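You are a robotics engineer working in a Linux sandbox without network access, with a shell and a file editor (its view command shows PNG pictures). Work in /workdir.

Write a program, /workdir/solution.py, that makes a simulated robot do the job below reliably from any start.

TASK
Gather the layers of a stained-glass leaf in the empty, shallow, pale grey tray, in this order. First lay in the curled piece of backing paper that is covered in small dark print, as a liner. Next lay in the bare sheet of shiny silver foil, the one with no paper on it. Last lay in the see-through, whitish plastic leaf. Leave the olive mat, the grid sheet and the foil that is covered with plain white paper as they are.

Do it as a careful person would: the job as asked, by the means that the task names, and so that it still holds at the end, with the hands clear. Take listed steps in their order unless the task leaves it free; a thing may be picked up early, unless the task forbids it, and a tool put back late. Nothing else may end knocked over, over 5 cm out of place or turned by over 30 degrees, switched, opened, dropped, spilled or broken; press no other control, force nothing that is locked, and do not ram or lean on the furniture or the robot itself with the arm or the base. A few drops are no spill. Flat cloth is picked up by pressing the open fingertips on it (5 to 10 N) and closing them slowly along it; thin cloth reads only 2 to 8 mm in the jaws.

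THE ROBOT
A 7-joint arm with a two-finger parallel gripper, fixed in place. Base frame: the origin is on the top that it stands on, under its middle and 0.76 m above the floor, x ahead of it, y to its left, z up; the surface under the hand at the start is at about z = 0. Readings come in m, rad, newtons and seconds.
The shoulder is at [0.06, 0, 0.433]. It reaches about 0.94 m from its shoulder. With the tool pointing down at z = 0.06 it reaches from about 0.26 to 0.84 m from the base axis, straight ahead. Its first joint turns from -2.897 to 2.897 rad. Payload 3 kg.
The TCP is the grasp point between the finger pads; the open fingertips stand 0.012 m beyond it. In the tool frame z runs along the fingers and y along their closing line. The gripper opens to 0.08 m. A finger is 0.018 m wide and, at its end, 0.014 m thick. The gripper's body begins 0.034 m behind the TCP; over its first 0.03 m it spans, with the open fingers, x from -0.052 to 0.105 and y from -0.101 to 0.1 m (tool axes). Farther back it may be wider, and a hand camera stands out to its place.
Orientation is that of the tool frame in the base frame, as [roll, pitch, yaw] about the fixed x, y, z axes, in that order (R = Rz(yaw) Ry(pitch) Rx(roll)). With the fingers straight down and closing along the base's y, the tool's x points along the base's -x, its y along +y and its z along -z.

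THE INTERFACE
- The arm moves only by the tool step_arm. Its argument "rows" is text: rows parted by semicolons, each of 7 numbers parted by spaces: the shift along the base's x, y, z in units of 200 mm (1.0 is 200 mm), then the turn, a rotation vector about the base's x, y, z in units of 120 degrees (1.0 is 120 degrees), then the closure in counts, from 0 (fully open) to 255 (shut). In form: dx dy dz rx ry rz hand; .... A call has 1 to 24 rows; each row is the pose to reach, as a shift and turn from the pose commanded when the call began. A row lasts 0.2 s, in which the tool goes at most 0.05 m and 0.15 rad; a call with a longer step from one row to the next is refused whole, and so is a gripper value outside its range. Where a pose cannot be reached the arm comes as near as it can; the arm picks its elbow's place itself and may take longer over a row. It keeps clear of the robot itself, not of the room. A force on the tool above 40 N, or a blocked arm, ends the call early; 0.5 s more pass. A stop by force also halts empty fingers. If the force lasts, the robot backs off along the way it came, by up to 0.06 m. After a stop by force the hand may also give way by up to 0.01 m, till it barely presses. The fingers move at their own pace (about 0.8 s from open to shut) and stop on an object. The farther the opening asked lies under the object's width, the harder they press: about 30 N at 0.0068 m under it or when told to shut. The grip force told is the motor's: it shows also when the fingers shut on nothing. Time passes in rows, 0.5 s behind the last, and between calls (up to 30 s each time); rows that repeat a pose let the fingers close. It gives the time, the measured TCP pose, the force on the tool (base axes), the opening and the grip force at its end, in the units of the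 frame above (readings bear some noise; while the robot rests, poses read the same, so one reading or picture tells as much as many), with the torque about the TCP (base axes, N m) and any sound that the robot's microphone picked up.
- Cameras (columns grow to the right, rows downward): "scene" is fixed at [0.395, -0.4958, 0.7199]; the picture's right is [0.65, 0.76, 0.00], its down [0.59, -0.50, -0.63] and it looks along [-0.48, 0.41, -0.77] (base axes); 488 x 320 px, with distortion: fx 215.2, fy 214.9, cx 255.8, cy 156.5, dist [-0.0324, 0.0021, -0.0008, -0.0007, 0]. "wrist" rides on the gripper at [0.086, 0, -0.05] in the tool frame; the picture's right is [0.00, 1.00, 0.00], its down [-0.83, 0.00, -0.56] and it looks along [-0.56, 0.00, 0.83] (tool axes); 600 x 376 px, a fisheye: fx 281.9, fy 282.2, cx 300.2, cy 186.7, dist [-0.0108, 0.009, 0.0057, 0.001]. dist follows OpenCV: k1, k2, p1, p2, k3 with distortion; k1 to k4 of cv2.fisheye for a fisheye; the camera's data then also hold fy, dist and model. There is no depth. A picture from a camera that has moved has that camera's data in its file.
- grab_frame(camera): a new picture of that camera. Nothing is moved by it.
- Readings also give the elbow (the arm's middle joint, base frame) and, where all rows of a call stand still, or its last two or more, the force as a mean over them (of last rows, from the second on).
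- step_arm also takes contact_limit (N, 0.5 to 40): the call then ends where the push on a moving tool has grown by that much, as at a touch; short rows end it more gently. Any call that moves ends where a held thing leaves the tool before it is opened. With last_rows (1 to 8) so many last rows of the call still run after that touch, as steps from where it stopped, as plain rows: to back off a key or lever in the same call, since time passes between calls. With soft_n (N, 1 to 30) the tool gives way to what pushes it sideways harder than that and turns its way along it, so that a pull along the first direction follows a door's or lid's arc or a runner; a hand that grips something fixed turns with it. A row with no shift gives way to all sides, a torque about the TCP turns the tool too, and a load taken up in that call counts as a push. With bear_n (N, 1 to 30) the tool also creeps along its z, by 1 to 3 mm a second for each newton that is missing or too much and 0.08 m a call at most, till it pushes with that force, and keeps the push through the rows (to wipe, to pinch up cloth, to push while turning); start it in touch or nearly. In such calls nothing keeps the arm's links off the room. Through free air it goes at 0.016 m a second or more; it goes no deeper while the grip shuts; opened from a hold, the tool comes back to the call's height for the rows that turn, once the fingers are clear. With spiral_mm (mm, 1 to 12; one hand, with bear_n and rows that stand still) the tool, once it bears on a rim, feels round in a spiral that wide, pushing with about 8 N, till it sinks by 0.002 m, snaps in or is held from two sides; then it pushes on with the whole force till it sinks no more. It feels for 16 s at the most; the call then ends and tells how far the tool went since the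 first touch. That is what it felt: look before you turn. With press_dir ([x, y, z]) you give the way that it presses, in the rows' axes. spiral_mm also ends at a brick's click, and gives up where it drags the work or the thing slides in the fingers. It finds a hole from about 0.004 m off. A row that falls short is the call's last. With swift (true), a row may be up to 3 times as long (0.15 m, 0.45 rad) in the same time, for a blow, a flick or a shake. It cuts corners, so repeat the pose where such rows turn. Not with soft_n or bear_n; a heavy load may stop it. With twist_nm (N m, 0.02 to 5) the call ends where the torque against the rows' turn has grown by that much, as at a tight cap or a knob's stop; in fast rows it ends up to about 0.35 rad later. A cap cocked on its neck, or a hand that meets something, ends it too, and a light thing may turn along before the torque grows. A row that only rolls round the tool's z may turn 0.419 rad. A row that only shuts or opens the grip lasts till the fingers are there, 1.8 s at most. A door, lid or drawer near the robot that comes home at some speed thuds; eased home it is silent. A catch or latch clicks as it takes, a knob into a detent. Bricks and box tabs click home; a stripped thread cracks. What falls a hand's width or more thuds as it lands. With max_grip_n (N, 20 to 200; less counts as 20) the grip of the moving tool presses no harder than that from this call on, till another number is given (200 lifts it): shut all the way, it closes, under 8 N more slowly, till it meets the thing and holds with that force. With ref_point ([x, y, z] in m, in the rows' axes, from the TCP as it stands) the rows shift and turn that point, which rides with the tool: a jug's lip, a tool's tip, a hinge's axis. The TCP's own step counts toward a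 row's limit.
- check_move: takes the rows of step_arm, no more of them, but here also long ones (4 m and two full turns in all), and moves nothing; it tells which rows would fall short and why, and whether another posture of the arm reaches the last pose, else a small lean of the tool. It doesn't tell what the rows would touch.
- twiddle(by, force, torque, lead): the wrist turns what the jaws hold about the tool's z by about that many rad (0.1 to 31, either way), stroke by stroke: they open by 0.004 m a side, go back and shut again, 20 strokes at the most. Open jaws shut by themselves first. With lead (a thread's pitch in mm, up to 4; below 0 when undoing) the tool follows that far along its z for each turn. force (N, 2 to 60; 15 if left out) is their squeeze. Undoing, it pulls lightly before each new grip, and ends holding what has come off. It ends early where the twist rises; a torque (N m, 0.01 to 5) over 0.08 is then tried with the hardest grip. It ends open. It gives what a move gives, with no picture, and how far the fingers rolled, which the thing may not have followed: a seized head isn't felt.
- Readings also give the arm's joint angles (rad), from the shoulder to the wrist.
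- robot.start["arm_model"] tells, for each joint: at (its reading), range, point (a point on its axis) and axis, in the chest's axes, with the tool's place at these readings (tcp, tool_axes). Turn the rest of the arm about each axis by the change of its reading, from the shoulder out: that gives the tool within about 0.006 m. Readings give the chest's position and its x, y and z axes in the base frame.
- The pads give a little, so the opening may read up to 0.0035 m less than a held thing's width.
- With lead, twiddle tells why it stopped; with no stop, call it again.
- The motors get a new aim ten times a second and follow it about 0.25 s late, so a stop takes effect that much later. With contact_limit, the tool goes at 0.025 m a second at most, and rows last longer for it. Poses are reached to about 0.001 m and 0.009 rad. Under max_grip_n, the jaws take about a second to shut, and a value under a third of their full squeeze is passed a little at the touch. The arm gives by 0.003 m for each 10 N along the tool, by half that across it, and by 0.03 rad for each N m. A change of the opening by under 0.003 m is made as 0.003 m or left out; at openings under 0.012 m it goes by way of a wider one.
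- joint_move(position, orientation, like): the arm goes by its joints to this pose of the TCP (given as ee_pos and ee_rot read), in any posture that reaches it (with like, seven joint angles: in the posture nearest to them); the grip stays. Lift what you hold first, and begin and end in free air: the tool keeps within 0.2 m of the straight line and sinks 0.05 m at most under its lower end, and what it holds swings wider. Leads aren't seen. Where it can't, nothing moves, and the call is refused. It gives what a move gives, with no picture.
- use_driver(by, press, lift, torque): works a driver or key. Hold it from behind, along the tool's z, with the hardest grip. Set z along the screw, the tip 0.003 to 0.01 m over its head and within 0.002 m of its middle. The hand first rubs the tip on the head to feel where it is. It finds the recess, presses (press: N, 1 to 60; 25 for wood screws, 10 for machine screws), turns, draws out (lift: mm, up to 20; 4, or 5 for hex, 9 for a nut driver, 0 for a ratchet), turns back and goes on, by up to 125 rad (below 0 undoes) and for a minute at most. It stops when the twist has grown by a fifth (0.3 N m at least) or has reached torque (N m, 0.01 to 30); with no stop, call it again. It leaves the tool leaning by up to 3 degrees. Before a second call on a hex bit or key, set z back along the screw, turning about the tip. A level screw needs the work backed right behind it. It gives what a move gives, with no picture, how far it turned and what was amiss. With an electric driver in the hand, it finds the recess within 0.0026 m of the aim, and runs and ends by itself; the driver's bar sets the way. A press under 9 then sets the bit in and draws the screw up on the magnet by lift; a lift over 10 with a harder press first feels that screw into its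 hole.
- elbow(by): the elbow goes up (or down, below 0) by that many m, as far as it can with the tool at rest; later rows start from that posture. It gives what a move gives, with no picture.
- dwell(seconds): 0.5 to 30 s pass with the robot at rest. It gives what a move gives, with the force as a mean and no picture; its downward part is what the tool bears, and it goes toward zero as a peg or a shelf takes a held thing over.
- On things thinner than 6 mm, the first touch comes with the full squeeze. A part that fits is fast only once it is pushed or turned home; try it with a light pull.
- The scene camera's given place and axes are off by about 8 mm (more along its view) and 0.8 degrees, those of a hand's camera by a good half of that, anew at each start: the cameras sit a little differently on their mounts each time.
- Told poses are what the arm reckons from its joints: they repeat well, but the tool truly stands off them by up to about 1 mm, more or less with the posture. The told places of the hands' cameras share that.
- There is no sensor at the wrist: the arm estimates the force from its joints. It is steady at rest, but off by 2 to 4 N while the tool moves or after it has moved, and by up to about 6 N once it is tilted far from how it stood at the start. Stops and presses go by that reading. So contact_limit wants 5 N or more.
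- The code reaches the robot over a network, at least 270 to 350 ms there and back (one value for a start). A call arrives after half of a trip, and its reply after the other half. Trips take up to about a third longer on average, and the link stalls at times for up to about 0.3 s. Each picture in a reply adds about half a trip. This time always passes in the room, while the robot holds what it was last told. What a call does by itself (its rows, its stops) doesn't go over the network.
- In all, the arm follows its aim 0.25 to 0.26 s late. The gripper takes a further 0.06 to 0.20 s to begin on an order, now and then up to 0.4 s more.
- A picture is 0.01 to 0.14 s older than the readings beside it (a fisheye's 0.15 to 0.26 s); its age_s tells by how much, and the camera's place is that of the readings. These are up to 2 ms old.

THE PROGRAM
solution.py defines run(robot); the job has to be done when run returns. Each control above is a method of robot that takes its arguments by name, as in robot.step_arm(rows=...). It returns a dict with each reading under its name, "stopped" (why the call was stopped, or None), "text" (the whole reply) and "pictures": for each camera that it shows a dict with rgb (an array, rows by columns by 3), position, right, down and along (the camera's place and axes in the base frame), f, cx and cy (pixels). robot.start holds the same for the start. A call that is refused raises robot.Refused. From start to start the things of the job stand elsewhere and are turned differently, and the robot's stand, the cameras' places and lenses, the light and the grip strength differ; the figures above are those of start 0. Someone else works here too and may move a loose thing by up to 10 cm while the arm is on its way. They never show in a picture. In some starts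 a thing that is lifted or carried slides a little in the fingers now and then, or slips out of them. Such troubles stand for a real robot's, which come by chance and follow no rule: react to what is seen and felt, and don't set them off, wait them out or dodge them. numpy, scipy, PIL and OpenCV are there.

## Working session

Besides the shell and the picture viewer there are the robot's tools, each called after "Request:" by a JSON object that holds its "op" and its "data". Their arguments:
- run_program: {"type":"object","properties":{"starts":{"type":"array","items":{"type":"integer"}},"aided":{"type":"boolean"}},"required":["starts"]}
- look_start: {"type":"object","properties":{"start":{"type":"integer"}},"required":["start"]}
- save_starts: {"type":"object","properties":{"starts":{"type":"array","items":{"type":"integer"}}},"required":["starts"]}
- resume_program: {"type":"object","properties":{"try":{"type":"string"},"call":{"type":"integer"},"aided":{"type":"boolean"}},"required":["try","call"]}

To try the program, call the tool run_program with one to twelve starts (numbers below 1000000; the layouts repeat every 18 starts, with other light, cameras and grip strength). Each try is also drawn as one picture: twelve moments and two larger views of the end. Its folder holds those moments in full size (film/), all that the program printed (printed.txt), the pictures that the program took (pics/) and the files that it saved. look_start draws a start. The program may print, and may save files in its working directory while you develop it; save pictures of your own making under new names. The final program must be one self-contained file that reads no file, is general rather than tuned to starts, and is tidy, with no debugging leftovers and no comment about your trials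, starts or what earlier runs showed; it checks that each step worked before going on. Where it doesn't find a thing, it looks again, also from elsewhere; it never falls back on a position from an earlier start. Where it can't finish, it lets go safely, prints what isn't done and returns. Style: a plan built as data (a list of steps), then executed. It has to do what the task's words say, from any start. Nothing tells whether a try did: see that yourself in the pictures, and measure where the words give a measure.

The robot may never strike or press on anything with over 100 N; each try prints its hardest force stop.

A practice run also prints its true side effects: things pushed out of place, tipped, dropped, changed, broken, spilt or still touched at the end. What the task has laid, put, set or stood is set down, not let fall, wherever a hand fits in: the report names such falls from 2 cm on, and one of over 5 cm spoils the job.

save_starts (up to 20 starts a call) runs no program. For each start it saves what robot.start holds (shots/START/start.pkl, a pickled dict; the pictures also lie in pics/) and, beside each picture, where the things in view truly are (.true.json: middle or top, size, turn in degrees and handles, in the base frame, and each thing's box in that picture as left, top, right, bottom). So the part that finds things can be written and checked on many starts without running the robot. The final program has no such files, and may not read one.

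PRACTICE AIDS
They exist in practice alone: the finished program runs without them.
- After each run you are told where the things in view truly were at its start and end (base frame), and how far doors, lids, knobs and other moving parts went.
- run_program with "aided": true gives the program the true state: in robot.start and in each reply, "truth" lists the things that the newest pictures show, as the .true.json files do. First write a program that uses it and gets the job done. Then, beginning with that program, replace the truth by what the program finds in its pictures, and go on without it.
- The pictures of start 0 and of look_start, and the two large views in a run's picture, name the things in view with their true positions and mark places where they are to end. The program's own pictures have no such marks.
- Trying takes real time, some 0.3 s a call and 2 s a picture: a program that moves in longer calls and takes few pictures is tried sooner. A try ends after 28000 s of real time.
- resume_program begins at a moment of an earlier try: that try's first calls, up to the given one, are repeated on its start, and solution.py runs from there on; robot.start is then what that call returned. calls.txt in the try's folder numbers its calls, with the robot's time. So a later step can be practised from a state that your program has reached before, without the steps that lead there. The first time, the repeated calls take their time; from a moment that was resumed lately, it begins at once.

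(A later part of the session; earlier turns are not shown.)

Request:
{"op": "run_program", "data": {"starts": [0,1,2,3,4,5,6,7,8], "aided": true}}

```text
start 0: the program ran to its end; ended at 219 s after 139 calls; force stops 1, the hardest at 40 N; side effects: none; picture: runs/017_start0/film.png
truly, at the start (base frame, m): printed backing paper middle [0.298, 0.165, 0.004], its own corners [[0.289, 0.118, 0.01], [0.357, 0.119, 0.001], [0.356, 0.213, 0.0], [0.287, 0.212, 0.01]], 77% lying open; marker tray middle [0.209, 0.519, 0.011], turned 175.0 degrees; flat foil piece middle [0.58, 0.1, 0.0], its own corners [[0.514, 0.045, 0.0], [0.653, 0.055, 0.0], [0.646, 0.155, 0.0], [0.507, 0.145, 0.0]], 100% lying open; uncolored acetate leaf middle [0.135, 0.402, 0.0], its own corners [[0.101, 0.393, 0.0], [0.145, 0.367, 0.0], [0.164, 0.41, 0.0], [0.127, 0.436, 0.0]], 100% lying open; glue bottle middle [-0.05, 0.6, 0.088], turned 0.0 degrees; glue stick middle [-0.12, 0.61, 0.049], turned 0.0 degrees; pen pot middle [0.05, 0.585, 0.049], turned 0.0 degrees; pencil middle [-0.07, 0.4, 0.004], turned 80.0 degrees; tape dispenser middle [-0.27, 0.595, 0.036], turned 0.0 degrees; embossing folder cover middle [-0.3, 0.422, 0.049], turned to -0.0 degrees (shut 0.0, open 99.0); press bed middle [-0.3, 0.425, 0.04], slid to 0.0 (shut 0.0, open 0.23); eraser middle [-0.12, 0.285, 0.006], turned 15.0 degrees; embossing press middle [-0.415, 0.425, 0.059], turned 0.0 degrees; press crank middle [-0.415, 0.299, 0.103], turned to 0.0 degrees (shut 0.0, open 360.0)
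truly, at the end (base frame, m): printed backing paper middle [0.213, 0.515, 0.006], its own corners [[0.26, 0.486, 0.004], [0.26, 0.575, 0.004], [0.166, 0.576, 0.004], [0.169, 0.507, 0.004]], 81% lying open; marker tray middle [0.212, 0.528, 0.011], turned 174.0 degrees; flat foil piece middle [0.207, 0.533, 0.011], its own corners [[0.144, 0.509, 0.029], [0.258, 0.481, 0.03], [0.281, 0.564, 0.009], [0.15, 0.589, 0.015]], 95% lying open; uncolored acetate leaf middle [0.197, 0.525, 0.016], its own corners [[0.172, 0.502, 0.015], [0.221, 0.499, 0.017], [0.219, 0.545, 0.012], [0.175, 0.551, 0.013]], 100% lying open; bone folder middle [0.263, 0.39, 0.003], turned 8.0 degrees; lid middle [0.39, 0.59, 0.066], turned 0.0 degrees; pen pot middle [0.05, 0.585, 0.049], turned 0.0 degrees; bead jar middle [0.39, 0.59, 0.034], turned 0.0 degrees; alcohol spray bottle trigger middle [0.469, 0.59, 0.18], turned to -0.0 degrees (shut 0.0, open 20.0); fine tip cap middle [0.419, 0.385, 0.007], turned 176.0 degrees; fine tip cap middle [0.397, 0.35, 0.008], turned 28.0 degrees; glue bottle middle [-0.05, 0.6, 0.088], turned 0.0 degrees; fine tip cap middle [0.437, 0.386, 0.007], turned 9.0 degrees; alcohol spray bottle middle [0.5, 0.59, 0.112], turned 0.0 degrees; marker middle [0.413, 0.308, 0.008], turned 176.0 degrees; marker middle [0.384, 0.274, 0.008], turned 5.0 degrees
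truly, parts that move: embossing folder cover turns from 0 (shut) to 99 (open) degrees: -0 at the start, -0 to -0 on the way, -0 at the end; press bed slides from 0 (shut) to 230 (open) mm: 0 at the start, 0 to 0 on the way, 0 at the end; press crank turns from 0 (shut) to 360 (open) degrees: 0 at the start, 0 to 0 on the way, 0 at the end; alcohol spray bottle trigger turns from 0 (shut) to 20 (open) degrees: -0 at the start, -0 to -0 on the way, -0 at the end
Could not pick up the plastic leaf: stopped in row 2: the force on the tool passed its limit at 40 N (the readings are from after the stop); the commanded pose is now the measured one
Could not pick up the plastic leaf: it did not come along
The paper, the foil and the leaf lie in the tray.

start 1: the program ran to its end; ended at 196 s after 99 calls; force stops 0; side effects: none; picture: runs/017_start1/film.png
truly, at the start (base frame, m): printed backing paper middle [0.298, 0.115, 0.004], its own corners [[0.289, 0.068, 0.01], [0.357, 0.069, 0.001], [0.356, 0.163, 0.0], [0.287, 0.162, 0.01]], 77% lying open; marker tray middle [0.2, 0.505, 0.011], turned 94.0 degrees; flat foil piece middle [0.58, 0.05, 0.0], its own corners [[0.514, -0.005, 0.0], [0.653, 0.005, 0.0], [0.646, 0.105, 0.0], [0.507, 0.095, 0.0]], 100% lying open; uncolored acetate leaf middle [0.135, 0.352, 0.0], its own corners [[0.101, 0.343, 0.0], [0.145, 0.317, 0.0], [0.164, 0.36, 0.0], [0.127, 0.386, 0.0]], 100% lying open; glue bottle middle [-0.05, 0.55, 0.088], turned 0.0 degrees; glue stick middle [-0.12, 0.56, 0.049], turned 0.0 degrees; pen pot middle [0.05, 0.535, 0.049], turned 0.0 degrees; pencil middle [-0.07, 0.35, 0.004], turned 80.0 degrees; tape dispenser middle [-0.27, 0.545, 0.036], turned 0.0 degrees; embossing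 folder cover middle [-0.3, 0.372, 0.049], turned to -0.0 degrees (shut 0.0, open 99.0); press bed middle [-0.3, 0.375, 0.04], slid to 0.0 (shut 0.0, open 0.23); eraser middle [-0.12, 0.235, 0.006], turned 15.0 degrees; embossing press middle [-0.415, 0.375, 0.059], turned 0.0 degrees; press crank middle [-0.415, 0.249, 0.103], turned to 0.0 degrees (shut 0.0, open 360.0)
truly, at the end (base frame, m): printed backing paper middle [0.201, 0.49, 0.007], its own corners [[0.251, 0.467, 0.005], [0.239, 0.556, 0.004], [0.146, 0.543, 0.004], [0.159, 0.476, 0.004]], 77% lying open; marker tray middle [0.2, 0.505, 0.011], turned 94.0 degrees; flat foil piece middle [0.2, 0.528, 0.007], its own corners [[0.136, 0.476, 0.014], [0.27, 0.482, 0.007], [0.264, 0.581, 0.007], [0.129, 0.573, 0.007]], 100% lying open; uncolored acetate leaf middle [0.191, 0.521, 0.011], its own corners [[0.158, 0.513, 0.005], [0.201, 0.487, 0.012], [0.218, 0.528, 0.006], [0.183, 0.555, 0.011]], 100% lying open; pen pot middle [0.05, 0.535, 0.049], turned 0.0 degrees; lid middle [0.39, 0.54, 0.066], turned 0.0 degrees; bone folder middle [0.263, 0.34, 0.003], turned 8.0 degrees; bead jar middle [0.39, 0.54, 0.034], turned 0.0 degrees; alcohol spray bottle trigger middle [0.469, 0.54, 0.18], turned to -0.0 degrees (shut 0.0, open 20.0); glue bottle middle [-0.05, 0.55, 0.088], turned 0.0 degrees; fine tip cap middle [0.419, 0.335, 0.007], turned 176.0 degrees; fine tip cap middle [0.397, 0.3, 0.008], turned 174.0 degrees; alcohol spray bottle middle [0.5, 0.54, 0.112], turned 0.0 degrees; fine tip cap middle [0.437, 0.336, 0.007], turned 9.0 degrees; marker middle [0.413, 0.258, 0.008], turned 176.0 degrees; glue stick middle [-0.12, 0.56, 0.049], turned 0.0 degrees
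truly, parts that move: embossing folder cover turns from 0 (shut) to 99 (open) degrees: -0 at the start, -0 to -0 on the way, -0 at the end; press bed slides from 0 (shut) to 230 (open) mm: 0 at the start, 0 to 0 on the way, 0 at the end; press crank turns from 0 (shut) to 360 (open) degrees: 0 at the start, 0 to 0 on the way, 0 at the end; alcohol spray bottle trigger turns from 0 (shut) to 20 (open) degrees: -0 at the start, -0 to -0 on the way, -0 at the end
The paper, the foil and the leaf lie in the tray.

start 2: the program ran to its end; ended at 182 s after 99 calls; force stops 0; side effects: none; picture: runs/017_start2/film.png
truly, at the start (base frame, m): printed backing paper middle [0.298, 0.165, 0.004], its own corners [[0.289, 0.118, 0.01], [0.357, 0.119, 0.001], [0.356, 0.213, 0.0], [0.287, 0.212, 0.01]], 77% lying open; marker tray middle [0.224, 0.564, 0.011], turned -170.0 degrees; flat foil piece middle [0.58, 0.1, 0.0], its own corners [[0.514, 0.045, 0.0], [0.653, 0.055, 0.0], [0.646, 0.155, 0.0], [0.507, 0.145, 0.0]], 100% lying open; uncolored acetate leaf middle [0.135, 0.402, 0.0], its own corners [[0.101, 0.393, 0.0], [0.145, 0.367, 0.0], [0.164, 0.41, 0.0], [0.127, 0.436, 0.0]], 100% lying open; bone folder middle [0.263, 0.39, 0.003], turned 8.0 degrees; pen pot middle [0.05, 0.585, 0.049], turned 0.0 degrees; white backing paper middle [0.191, 0.195, 0.003], its own corners [[0.13, 0.134, 0.001], [0.221, 0.18, 0.018], [0.257, 0.255, 0.007], [0.11, 0.222, 0.001]], 95% lying open; grid paper sheet middle [0.198, 0.2, 0.0], its own corners [[-0.018, 0.06, 0.0], [0.414, 0.06, 0.0], [0.414, 0.34, 0.0], [-0.018, 0.34, 0.0]], 100% lying open; pencil middle [-0.07, 0.4, 0.004], turned 80.0 degrees; crinkled foil piece middle [0.186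, 0.184, 0.002], its own corners [[0.131, 0.123, 0.0], [0.243, 0.15, 0.004], [0.239, 0.244, 0.004], [0.115, 0.216, 0.001]], 100% lying open; glue bottle middle [-0.05, 0.6, 0.088], turned 0.0 degrees; silicone mat middle [0.233, 0.167, 0.001], its own corners [[0.184, 0.074, 0.001], [0.326, 0.118, 0.001], [0.283, 0.26, 0.001], [0.14, 0.216, 0.001]], 100% lying open; fine tip cap middle [0.397, 0.35, 0.008], turned 28.0 degrees; marker middle [0.384, 0.274, 0.008], turned 5.0 degrees; lid middle [0.39, 0.59, 0.066], turned 0.0 degrees; eraser middle [-0.12, 0.285, 0.006], turned 15.0 degrees
truly, at the end (base frame, m): printed backing paper middle [0.22, 0.547, 0.007], its own corners [[0.274, 0.532, 0.004], [0.248, 0.618, 0.004], [0.158, 0.591, 0.004], [0.182, 0.527, 0.004]], 78% lying open; marker tray middle [0.224, 0.564, 0.011], turned -170.0 degrees; flat foil piece middle [0.213, 0.585, 0.007], its own corners [[0.156, 0.527, 0.008], [0.287, 0.547, 0.009], [0.27, 0.644, 0.011], [0.14, 0.623, 0.008]], 100% lying open; uncolored acetate leaf middle [0.199, 0.577, 0.01], its own corners [[0.166, 0.568, 0.008], [0.209, 0.543, 0.009], [0.227, 0.585, 0.007], [0.191, 0.611, 0.013]], 100% lying open; lid middle [0.39, 0.59, 0.066], turned 0.0 degrees; pen pot middle [0.05, 0.585, 0.049], turned 0.0 degrees; bead jar middle [0.39, 0.59, 0.034], turned 0.0 degrees; bone folder middle [0.263, 0.39, 0.003], turned 8.0 degrees; alcohol spray bottle trigger middle [0.469, 0.59, 0.18], turned to -0.0 degrees (shut 0.0, open 20.0); alcohol spray bottle middle [0.5, 0.59, 0.112], turned 0.0 degrees; glue bottle middle [-0.05, 0.6, 0.088], turned 0.0 degrees; fine tip cap middle [0.419, 0.385, 0.007], turned 176.0 degrees; fine tip cap middle [0.397, 0.35, 0.008], turned 88.0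 degrees; fine tip cap middle [0.437, 0.386, 0.007], turned 9.0 degrees; marker middle [0.413, 0.308, 0.008], turned 176.0 degrees; marker middle [0.384, 0.274, 0.008], turned 112.0 degrees
truly, parts that move: alcohol spray bottle trigger turns from 0 (shut) to 20 (open) degrees: -0 at the start, -0 to -0 on the way, -0 at the end
The paper, the foil and the leaf lie in the tray.

start 3: the program ran to its end; ended at 175 s after 99 calls; force stops 0; side effects: none; picture: runs/017_start3/film.png
truly, at the start (base frame, m): printed backing paper middle [0.298, 0.165, 0.004], its own corners [[0.289, 0.118, 0.01], [0.357, 0.119, 0.001], [0.356, 0.213, 0.0], [0.287, 0.212, 0.01]], 77% lying open; marker tray middle [0.207, 0.527, 0.011], turned -175.0 degrees; flat foil piece middle [0.58, 0.1, 0.0], its own corners [[0.514, 0.045, 0.0], [0.653, 0.055, 0.0], [0.646, 0.155, 0.0], [0.507, 0.145, 0.0]], 100% lying open; uncolored acetate leaf middle [0.135, 0.402, 0.0], its own corners [[0.101, 0.393, 0.0], [0.145, 0.367, 0.0], [0.164, 0.41, 0.0], [0.127, 0.436, 0.0]], 100% lying open; pen pot middle [0.05, 0.585, 0.049], turned 0.0 degrees; glue bottle middle [-0.05, 0.6, 0.088], turned 0.0 degrees; bone folder middle [0.263, 0.39, 0.003], turned 8.0 degrees; lid middle [0.39, 0.59, 0.066], turned 0.0 degrees; bead jar middle [0.39, 0.59, 0.034], turned 0.0 degrees; alcohol spray bottle trigger middle [0.469, 0.59, 0.18], turned to -0.0 degrees (shut 0.0, open 20.0); glue stick middle [-0.12, 0.61, 0.049], turned 0.0 degrees; pencil middle [-0.07, 0.4, 0.004], turned 80.0 degrees; fine tip cap middle [0.419, 0.385, 0.007], turned 176.0 degrees; fine tip cap middle [0.397, 0.35, 0.008], turned 28.0 degrees; fine tip cap middle [0.437, 0.386, 0.007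], turned 9.0 degrees; alcohol spray bottle middle [0.5, 0.59, 0.112], turned 0.0 degrees
truly, at the end (base frame, m): printed backing paper middle [0.198, 0.514, 0.007], its own corners [[0.245, 0.485, 0.004], [0.242, 0.576, 0.004], [0.148, 0.572, 0.004], [0.155, 0.503, 0.004]], 77% lying open; marker tray middle [0.208, 0.535, 0.011], turned -177.0 degrees; flat foil piece middle [0.205, 0.551, 0.007], its own corners [[0.138, 0.504, 0.01], [0.27, 0.498, 0.01], [0.276, 0.597, 0.009], [0.139, 0.601, 0.009]], 100% lying open; uncolored acetate leaf middle [0.192, 0.532, 0.011], its own corners [[0.159, 0.526, 0.007], [0.2, 0.497, 0.013], [0.221, 0.538, 0.009], [0.187, 0.567, 0.01]], 100% lying open; bone folder middle [0.263, 0.39, 0.003], turned 8.0 degrees; pen pot middle [0.05, 0.585, 0.049], turned 0.0 degrees; lid middle [0.39, 0.59, 0.066], turned 0.0 degrees; bead jar middle [0.39, 0.59, 0.034], turned 0.0 degrees; alcohol spray bottle trigger middle [0.469, 0.59, 0.18], turned to -0.0 degrees (shut 0.0, open 20.0); glue bottle middle [-0.05, 0.6, 0.088], turned 0.0 degrees; fine tip cap middle [0.419, 0.385, 0.007], turned 176.0 degrees; fine tip cap middle [0.397, 0.35, 0.008], turned -32.0 degrees; fine tip cap middle [0.437, 0.386, 0.007], turned 9.0 degrees; alcohol spray bottle middle [0.5, 0.59, 0.112], turned 0.0 degrees; marker middle [0.413, 0.308, 0.008], turned 176.0 degrees; marker middle [0.384, 0.274, 0.008], turned -51.0 degrees
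truly, parts that move: alcohol spray bottle trigger turns from 0 (shut) to 20 (open) degrees: -0 at the start, -0 to -0 on the way, -0 at the end
The paper, the foil and the leaf lie in the tray.

start 4: the program ran to its end; ended at 199 s after 112 calls; force stops 0; side effects: none; picture: runs/017_start4/film.png
truly, at the start (base frame, m): printed backing paper middle [0.248, 0.165, 0.004], its own corners [[0.239, 0.118, 0.01], [0.307, 0.119, 0.001], [0.306, 0.213, 0.0], [0.237, 0.212, 0.01]], 77% lying open; marker tray middle [0.195, 0.565, 0.011], turned 175.0 degrees; flat foil piece middle [0.53, 0.1, 0.0], its own corners [[0.464, 0.045, 0.0], [0.603, 0.055, 0.0], [0.596, 0.155, 0.0], [0.457, 0.145, 0.0]], 100% lying open; uncolored acetate leaf middle [0.085, 0.402, 0.0], its own corners [[0.051, 0.393, 0.0], [0.095, 0.367, 0.0], [0.114, 0.41, 0.0], [0.077, 0.436, 0.0]], 100% lying open; fine tip cap middle [0.347, 0.35, 0.008], turned 28.0 degrees; marker middle [0.363, 0.308, 0.008], turned 176.0 degrees; fine tip cap middle [0.369, 0.385, 0.007], turned 176.0 degrees; alcohol spray bottle trigger middle [0.419, 0.59, 0.18], turned to -0.0 degrees (shut 0.0, open 20.0); marker middle [0.334, 0.274, 0.008], turned 5.0 degrees; fine tip cap middle [0.387, 0.386, 0.007], turned 9.0 degrees; marker middle [0.399, 0.31, 0.007], turned 9.0 degrees; fine tip cap middle [0.42, 0.338, 0.007], turned -176.0 degrees; brush tip cap middle [0.36, 0.263, 0.008], turned 176.0 degrees; brush tip cap middle [0.407, 0.265, 0.007], turned 9.0 degrees; marker middle [0.425, 0.261, 0.007], turned -176.0 degrees; brush tip cap middle [0.327, 0.229, 0.008], turned -23.0 degrees
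truly, at the end (base frame, m): printed backing paper middle [0.193, 0.55, 0.006], its own corners [[0.244, 0.533, 0.004], [0.227, 0.618, 0.004], [0.134, 0.599, 0.004], [0.152, 0.534, 0.004]], 77% lying open; marker tray middle [0.195, 0.565, 0.011], turned 175.0 degrees; flat foil piece middle [0.184, 0.564, 0.012], its own corners [[0.143, 0.505, 0.012], [0.245, 0.534, 0.031], [0.24, 0.62, 0.009], [0.116, 0.594, 0.023]], 90% lying open; uncolored acetate leaf middle [0.17, 0.557, 0.018], its own corners [[0.139, 0.545, 0.012], [0.183, 0.524, 0.025], [0.198, 0.568, 0.022], [0.16, 0.59, 0.012]], 100% lying open; lid middle [0.34, 0.59, 0.066], turned 0.0 degrees; bead jar middle [0.34, 0.59, 0.034], turned 0.0 degrees; alcohol spray bottle trigger middle [0.419, 0.59, 0.18], turned to -0.0 degrees (shut 0.0, open 20.0); bone folder middle [0.213, 0.39, 0.003], turned 8.0 degrees; pen pot middle [0.0, 0.585, 0.049], turned 0.0 degrees; alcohol spray bottle middle [0.45, 0.59, 0.112], turned 0.0 degrees; fine tip cap middle [0.369, 0.385, 0.007], turned 176.0 degrees; fine tip cap middle [0.347, 0.35, 0.008], turned 86.0 degrees; fine tip cap middle [0.387, 0.386, 0.007], turned 9.0 degrees; glue bottle middle [-0.1, 0.6, 0.088], turned 0.0 degrees; marker middle [0.363, 0.308, 0.008], turned 176.0 degrees; marker middle [0.334, 0.274, 0.008], turned 107.0 degrees
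truly, parts that move: alcohol spray bottle trigger turns from 0 (shut) to 20 (open) degrees: -0 at the start, -0 to -0 on the way, -0 at the end
Could not pick up the plastic leaf: stopped in row 4: the held thing left the tool; the commanded pose is now the measured one
The paper, the foil and the leaf lie in the tray.

start 5: the program ran to its end; ended at 175 s after 99 calls; force stops 0; side effects: none; picture: runs/017_start5/film.png
truly, at the start (base frame, m): printed backing paper middle [0.298, 0.165, 0.004], its own corners [[0.289, 0.118, 0.01], [0.357, 0.119, 0.001], [0.356, 0.213, 0.0], [0.287, 0.212, 0.01]], 77% lying open; marker tray middle [0.219, 0.528, 0.011], turned 170.0 degrees; flat foil piece middle [0.58, 0.1, 0.0], its own corners [[0.514, 0.045, 0.0], [0.653, 0.055, 0.0], [0.646, 0.155, 0.0], [0.507, 0.145, 0.0]], 100% lying open; uncolored acetate leaf middle [0.135, 0.402, 0.0], its own corners [[0.101, 0.393, 0.0], [0.145, 0.367, 0.0], [0.164, 0.41, 0.0], [0.127, 0.436, 0.0]], 100% lying open; glue bottle middle [-0.05, 0.6, 0.088], turned 0.0 degrees; pen pot middle [0.05, 0.585, 0.049], turned 0.0 degrees; glue stick middle [-0.12, 0.61, 0.049], turned 0.0 degrees; pencil middle [-0.07, 0.4, 0.004], turned 80.0 degrees; bone folder middle [0.263, 0.39, 0.003], turned 8.0 degrees; tape dispenser middle [-0.27, 0.595, 0.036], turned 0.0 degrees; eraser middle [-0.12, 0.285, 0.006], turned 15.0 degrees; embossing folder cover middle [-0.3, 0.422, 0.049], turned to -0.0 degrees (shut 0.0, open 99.0); press bed middle [-0.3, 0.425, 0.04], slid to 0.0 (shut 0.0, open 0.23); lid middle [0.39, 0.59, 0.066], turned 0.0 degrees; bead jar middle [0.39, 0.59, 0.034], turned 0.0 degrees; thread spool middle [0.032, 0.602, 0.672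], turned 10.0 degrees
truly, at the end (base frame, m): printed backing paper middle [0.218, 0.513, 0.007], its own corners [[0.26, 0.477, 0.005], [0.273, 0.566, 0.004], [0.18, 0.579, 0.004], [0.174, 0.51, 0.004]], 77% lying open; marker tray middle [0.219, 0.528, 0.011], turned 170.0 degrees; flat foil piece middle [0.221, 0.551, 0.009], its own corners [[0.15, 0.511, 0.004], [0.281, 0.494, 0.019], [0.291, 0.593, 0.021], [0.162, 0.607, 0.013]], 100% lying open; uncolored acetate leaf middle [0.206, 0.543, 0.008], its own corners [[0.173, 0.535, 0.007], [0.215, 0.508, 0.009], [0.235, 0.55, 0.006], [0.199, 0.577, 0.01]], 100% lying open; lid middle [0.39, 0.59, 0.066], turned 0.0 degrees; bone folder middle [0.263, 0.39, 0.003], turned 8.0 degrees; pen pot middle [0.05, 0.585, 0.049], turned 0.0 degrees; bead jar middle [0.39, 0.59, 0.034], turned 0.0 degrees; alcohol spray bottle trigger middle [0.469, 0.59, 0.18], turned to -0.0 degrees (shut 0.0, open 20.0); fine tip cap middle [0.419, 0.385, 0.007], turned 176.0 degrees; fine tip cap middle [0.397, 0.35, 0.008], turned 108.0 degrees; glue bottle middle [-0.05, 0.6, 0.088], turned 0.0 degrees; fine tip cap middle [0.437, 0.386, 0.007], turned 9.0 degrees; alcohol spray bottle middle [0.5, 0.59, 0.112], turned 0.0 degrees; marker middle [0.413, 0.308, 0.008], turned 176.0 degrees; marker middle [0.384, 0.274, 0.008], turned -160.0 degrees
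truly, parts that move: embossing folder cover turns from 0 (shut) to 99 (open) degrees: -0 at the start, -0 to -0 on the way, -0 at the end; press bed slides from 0 (shut) to 230 (open) mm: 0 at the start, 0 to 0 on the way, 0 at the end; alcohol spray bottle trigger turns from 0 (shut) to 20 (open) degrees: -0 at the start, -0 to -0 on the way, -0 at the end
The paper, the foil and the leaf lie in the tray.

start 6: the program ran to its end; ended at 184 s after 99 calls; force stops 0; side effects: none; picture: runs/017_start6/film.png
truly, at the start (base frame, m): printed backing paper middle [0.298, 0.165, 0.004], its own corners [[0.289, 0.118, 0.01], [0.357, 0.119, 0.001], [0.356, 0.213, 0.0], [0.287, 0.212, 0.01]], 77% lying open; marker tray middle [0.232, 0.519, 0.011], turned 9.0 degrees; flat foil piece middle [0.58, 0.1, 0.0], its own corners [[0.514, 0.045, 0.0], [0.653, 0.055, 0.0], [0.646, 0.155, 0.0], [0.507, 0.145, 0.0]], 100% lying open; uncolored acetate leaf middle [0.135, 0.402, 0.0], its own corners [[0.101, 0.393, 0.0], [0.145, 0.367, 0.0], [0.164, 0.41, 0.0], [0.127, 0.436, 0.0]], 100% lying open; marker middle [0.384, 0.274, 0.008], turned 5.0 degrees; fine tip cap middle [0.397, 0.35, 0.008], turned 28.0 degrees; bone folder middle [0.263, 0.39, 0.003], turned 8.0 degrees; marker middle [0.413, 0.308, 0.008], turned 176.0 degrees; brush tip cap middle [0.377, 0.229, 0.008], turned -23.0 degrees; brush tip cap middle [0.41, 0.263, 0.008], turned 176.0 degrees; fine tip cap middle [0.419, 0.385, 0.007], turned 176.0 degrees; marker middle [0.449, 0.31, 0.007], turned 9.0 degrees; fine tip cap middle [0.437, 0.386, 0.007], turned 9.0 degrees; brush tip cap middle [0.457, 0.265, 0.007], turned 9.0 degrees; fine tip cap middle [0.47, 0.338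, 0.007], turned -176.0 degrees; marker middle [0.475, 0.261, 0.007], turned -176.0 degrees
truly, at the end (base frame, m): printed backing paper middle [0.231, 0.499, 0.007], its own corners [[0.283, 0.485, 0.004], [0.262, 0.568, 0.004], [0.171, 0.546, 0.004], [0.191, 0.48, 0.004]], 78% lying open; marker tray middle [0.231, 0.522, 0.011], turned 8.0 degrees; flat foil piece middle [0.225, 0.536, 0.007], its own corners [[0.166, 0.479, 0.009], [0.297, 0.494, 0.01], [0.286, 0.593, 0.004], [0.152, 0.577, 0.004]], 100% lying open; uncolored acetate leaf middle [0.182, 0.548, 0.007], its own corners [[0.148, 0.543, 0.007], [0.187, 0.513, 0.006], [0.212, 0.552, 0.009], [0.178, 0.582, 0.006]], 100% lying open; lid middle [0.39, 0.59, 0.066], turned 0.0 degrees; bone folder middle [0.263, 0.39, 0.003], turned 8.0 degrees; bead jar middle [0.39, 0.59, 0.034], turned 0.0 degrees; pen pot middle [0.05, 0.585, 0.049], turned 0.0 degrees; alcohol spray bottle trigger middle [0.469, 0.59, 0.18], turned to -0.0 degrees (shut 0.0, open 20.0); fine tip cap middle [0.419, 0.385, 0.007], turned 176.0 degrees; fine tip cap middle [0.397, 0.35, 0.008], turned 83.0 degrees; fine tip cap middle [0.437, 0.386, 0.007], turned 9.0 degrees; alcohol spray bottle middle [0.5, 0.59, 0.112], turned 0.0 degrees; marker middle [0.413, 0.308, 0.008], turned 176.0 degrees; glue bottle middle [-0.05, 0.6, 0.088], turned 0.0 degrees; marker middle [0.384, 0.274, 0.008], turned 92.0 degrees
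truly, parts that move: alcohol spray bottle trigger turns from 0 (shut) to 20 (open) degrees: -0 at the start, -0 to -0 on the way, -0 at the end
Could not carry the plastic leaf to the tray: it is no longer in the hand
The paper, the foil and the leaf lie in the tray.

start 7: the program ran to its end; ended at 216 s after 130 calls; force stops 3, the hardest at 40 N; side effects: none; picture: runs/017_start7/film.png
truly, at the start (base frame, m): printed backing paper middle [0.298, 0.165, 0.004], its own corners [[0.289, 0.118, 0.01], [0.357, 0.119, 0.001], [0.356, 0.213, 0.0], [0.287, 0.212, 0.01]], 77% lying open; marker tray middle [0.205, 0.537, 0.011], turned 1.0 degrees; flat foil piece middle [0.58, 0.1, 0.0], its own corners [[0.514, 0.045, 0.0], [0.653, 0.055, 0.0], [0.646, 0.155, 0.0], [0.507, 0.145, 0.0]], 100% lying open; uncolored acetate leaf middle [0.135, 0.402, 0.0], its own corners [[0.101, 0.393, 0.0], [0.145, 0.367, 0.0], [0.164, 0.41, 0.0], [0.127, 0.436, 0.0]], 100% lying open; marker middle [0.384, 0.274, 0.008], turned 5.0 degrees; brush tip cap middle [0.41, 0.263, 0.008], turned 176.0 degrees; marker middle [0.413, 0.308, 0.008], turned 176.0 degrees; fine tip cap middle [0.397, 0.35, 0.008], turned 28.0 degrees; brush tip cap middle [0.377, 0.229, 0.008], turned -23.0 degrees; marker middle [0.449, 0.31, 0.007], turned 9.0 degrees; brush tip cap middle [0.457, 0.265, 0.007], turned 9.0 degrees; marker middle [0.475, 0.261, 0.007], turned -176.0 degrees; fine tip cap middle [0.47, 0.338, 0.007], turned -176.0 degrees; fine tip cap middle [0.419, 0.385, 0.007], turned 176.0 degrees; fine tip cap middle [0.437, 0.386, 0.007], turned 9.0 degrees; brush tip cap middle [0.478, 0.216, 0.007], turned -176.0 degrees
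truly, at the end (base frame, m): printed backing paper middle [0.207, 0.524, 0.007], its own corners [[0.257, 0.498, 0.004], [0.247, 0.589, 0.004], [0.154, 0.579, 0.004], [0.165, 0.511, 0.004]], 77% lying open; marker tray middle [0.205, 0.537, 0.011], turned 1.0 degrees; flat foil piece middle [0.2, 0.562, 0.008], its own corners [[0.134, 0.512, 0.012], [0.268, 0.513, 0.015], [0.266, 0.613, 0.011], [0.131, 0.61, 0.008]], 100% lying open; uncolored acetate leaf middle [0.185, 0.555, 0.009], its own corners [[0.153, 0.543, 0.008], [0.199, 0.522, 0.008], [0.213, 0.567, 0.009], [0.173, 0.588, 0.008]], 100% lying open; pen pot middle [0.05, 0.585, 0.049], turned 0.0 degrees; lid middle [0.39, 0.59, 0.066], turned 0.0 degrees; bone folder middle [0.263, 0.39, 0.003], turned 8.0 degrees; bead jar middle [0.39, 0.59, 0.034], turned 0.0 degrees; alcohol spray bottle trigger middle [0.469, 0.59, 0.18], turned to -0.0 degrees (shut 0.0, open 20.0); glue bottle middle [-0.05, 0.6, 0.088], turned 0.0 degrees; fine tip cap middle [0.419, 0.385, 0.007], turned 176.0 degrees; fine tip cap middle [0.397, 0.35, 0.008], turned 88.0 degrees; fine tip cap middle [0.437, 0.386, 0.007], turned 9.0 degrees; alcohol spray bottle middle [0.5, 0.59, 0.112], turned 0.0 degrees; marker middle [0.413, 0.308, 0.008], turned 176.0 degrees; marker middle [0.384, 0.274, 0.008], turned 110.0 degrees
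truly, parts that move: alcohol spray bottle trigger turns from 0 (shut) to 20 (open) degrees: -0 at the start, -0 to -0 on the way, -0 at the end
Could not pick up the plastic leaf: stopped in row 1: the force on the tool passed its limit at 40 N (the readings are from after the stop); the commanded pose is now the measured one
Could not pick up the plastic leaf: stopped in row 2: the force on the tool passed its limit at 40 N (the readings are from after the stop); the commanded pose is now the measured one
Could not pick up the plastic leaf: stopped in row 1: the force on the tool passed its limit at 40 N (the readings are from after the stop); the commanded pose is now the measured one
The paper, the foil and the leaf lie in the tray.

start 8: the program ran to its end; ended at 183 s after 106 calls; force stops 0; side effects: none; picture: runs/017_start8/film.png
truly, at the start (base frame, m): printed backing paper middle [0.298, 0.165, 0.004], its own corners [[0.289, 0.118, 0.01], [0.357, 0.119, 0.001], [0.356, 0.213, 0.0], [0.287, 0.212, 0.01]], 77% lying open; marker tray middle [0.204, 0.536, 0.011], turned 96.0 degrees; flat foil piece middle [0.58, 0.1, 0.0], its own corners [[0.514, 0.045, 0.0], [0.653, 0.055, 0.0], [0.646, 0.155, 0.0], [0.507, 0.145, 0.0]], 100% lying open; uncolored acetate leaf middle [0.135, 0.402, 0.0], its own corners [[0.101, 0.393, 0.0], [0.145, 0.367, 0.0], [0.164, 0.41, 0.0], [0.127, 0.436, 0.0]], 100% lying open; pen pot middle [0.05, 0.585, 0.049], turned 0.0 degrees; glue bottle middle [-0.05, 0.6, 0.088], turned 0.0 degrees; glue stick middle [-0.12, 0.61, 0.049], turned 0.0 degrees; bone folder middle [0.263, 0.39, 0.003], turned 8.0 degrees; lid middle [0.39, 0.59, 0.066], turned 0.0 degrees; pencil middle [-0.07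, 0.4, 0.004], turned 80.0 degrees; alcohol spray bottle trigger middle [0.469, 0.59, 0.18], turned to -0.0 degrees (shut 0.0, open 20.0); bead jar middle [0.39, 0.59, 0.034], turned 0.0 degrees; thank-you card middle [0.28, 0.578, 0.65], its own corners [[0.209, 0.522, 0.65], [0.357, 0.529, 0.65], [0.351, 0.634, 0.65], [0.203, 0.627, 0.65]], 100% lying open; fine tip cap middle [0.397, 0.35, 0.008], turned 28.0 degrees; fine tip cap middle [0.419, 0.385, 0.007], turned 176.0 degrees; eraser middle [-0.12, 0.285, 0.006], turned 15.0 degrees
truly, at the end (base frame, m): printed backing paper middle [0.209, 0.536, 0.006], its own corners [[0.26, 0.52, 0.005], [0.243, 0.603, 0.004], [0.151, 0.585, 0.004], [0.167, 0.52, 0.005]], 77% lying open; marker tray middle [0.205, 0.544, 0.011], turned 95.0 degrees; flat foil piece middle [0.201, 0.55, 0.011], its own corners [[0.146, 0.498, 0.024], [0.264, 0.516, 0.033], [0.263, 0.602, 0.009], [0.131, 0.589, 0.014]], 96% lying open; uncolored acetate leaf middle [0.189, 0.537, 0.014], its own corners [[0.157, 0.528, 0.006], [0.199, 0.504, 0.021], [0.217, 0.544, 0.012], [0.182, 0.57, 0.007]], 100% lying open; pen pot middle [0.05, 0.585, 0.049], turned 0.0 degrees; lid middle [0.39, 0.59, 0.066], turned 0.0 degrees; bone folder middle [0.263, 0.39, 0.003], turned 8.0 degrees; bead jar middle [0.39, 0.59, 0.034], turned 0.0 degrees; alcohol spray bottle trigger middle [0.469, 0.59, 0.18], turned to -0.0 degrees (shut 0.0, open 20.0); glue bottle middle [-0.05, 0.6, 0.088], turned 0.0 degrees; fine tip cap middle [0.419, 0.385, 0.007], turned 176.0 degrees; fine tip cap middle [0.397, 0.35, 0.008], turned 55.0 degrees; fine tip cap middle [0.437, 0.386, 0.007], turned 9.0 degrees; alcohol spray bottle middle [0.5, 0.59, 0.112], turned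 0.0 degrees; marker middle [0.413, 0.308, 0.008], turned 176.0 degrees; marker middle [0.384, 0.274, 0.008], turned -91.0 degrees
truly, parts that move: alcohol spray bottle trigger turns from 0 (shut) to 20 (open) degrees: -0 at the start, -0 to -0 on the way, -0 at the end
The paper, the foil and the leaf lie in the tray.
```

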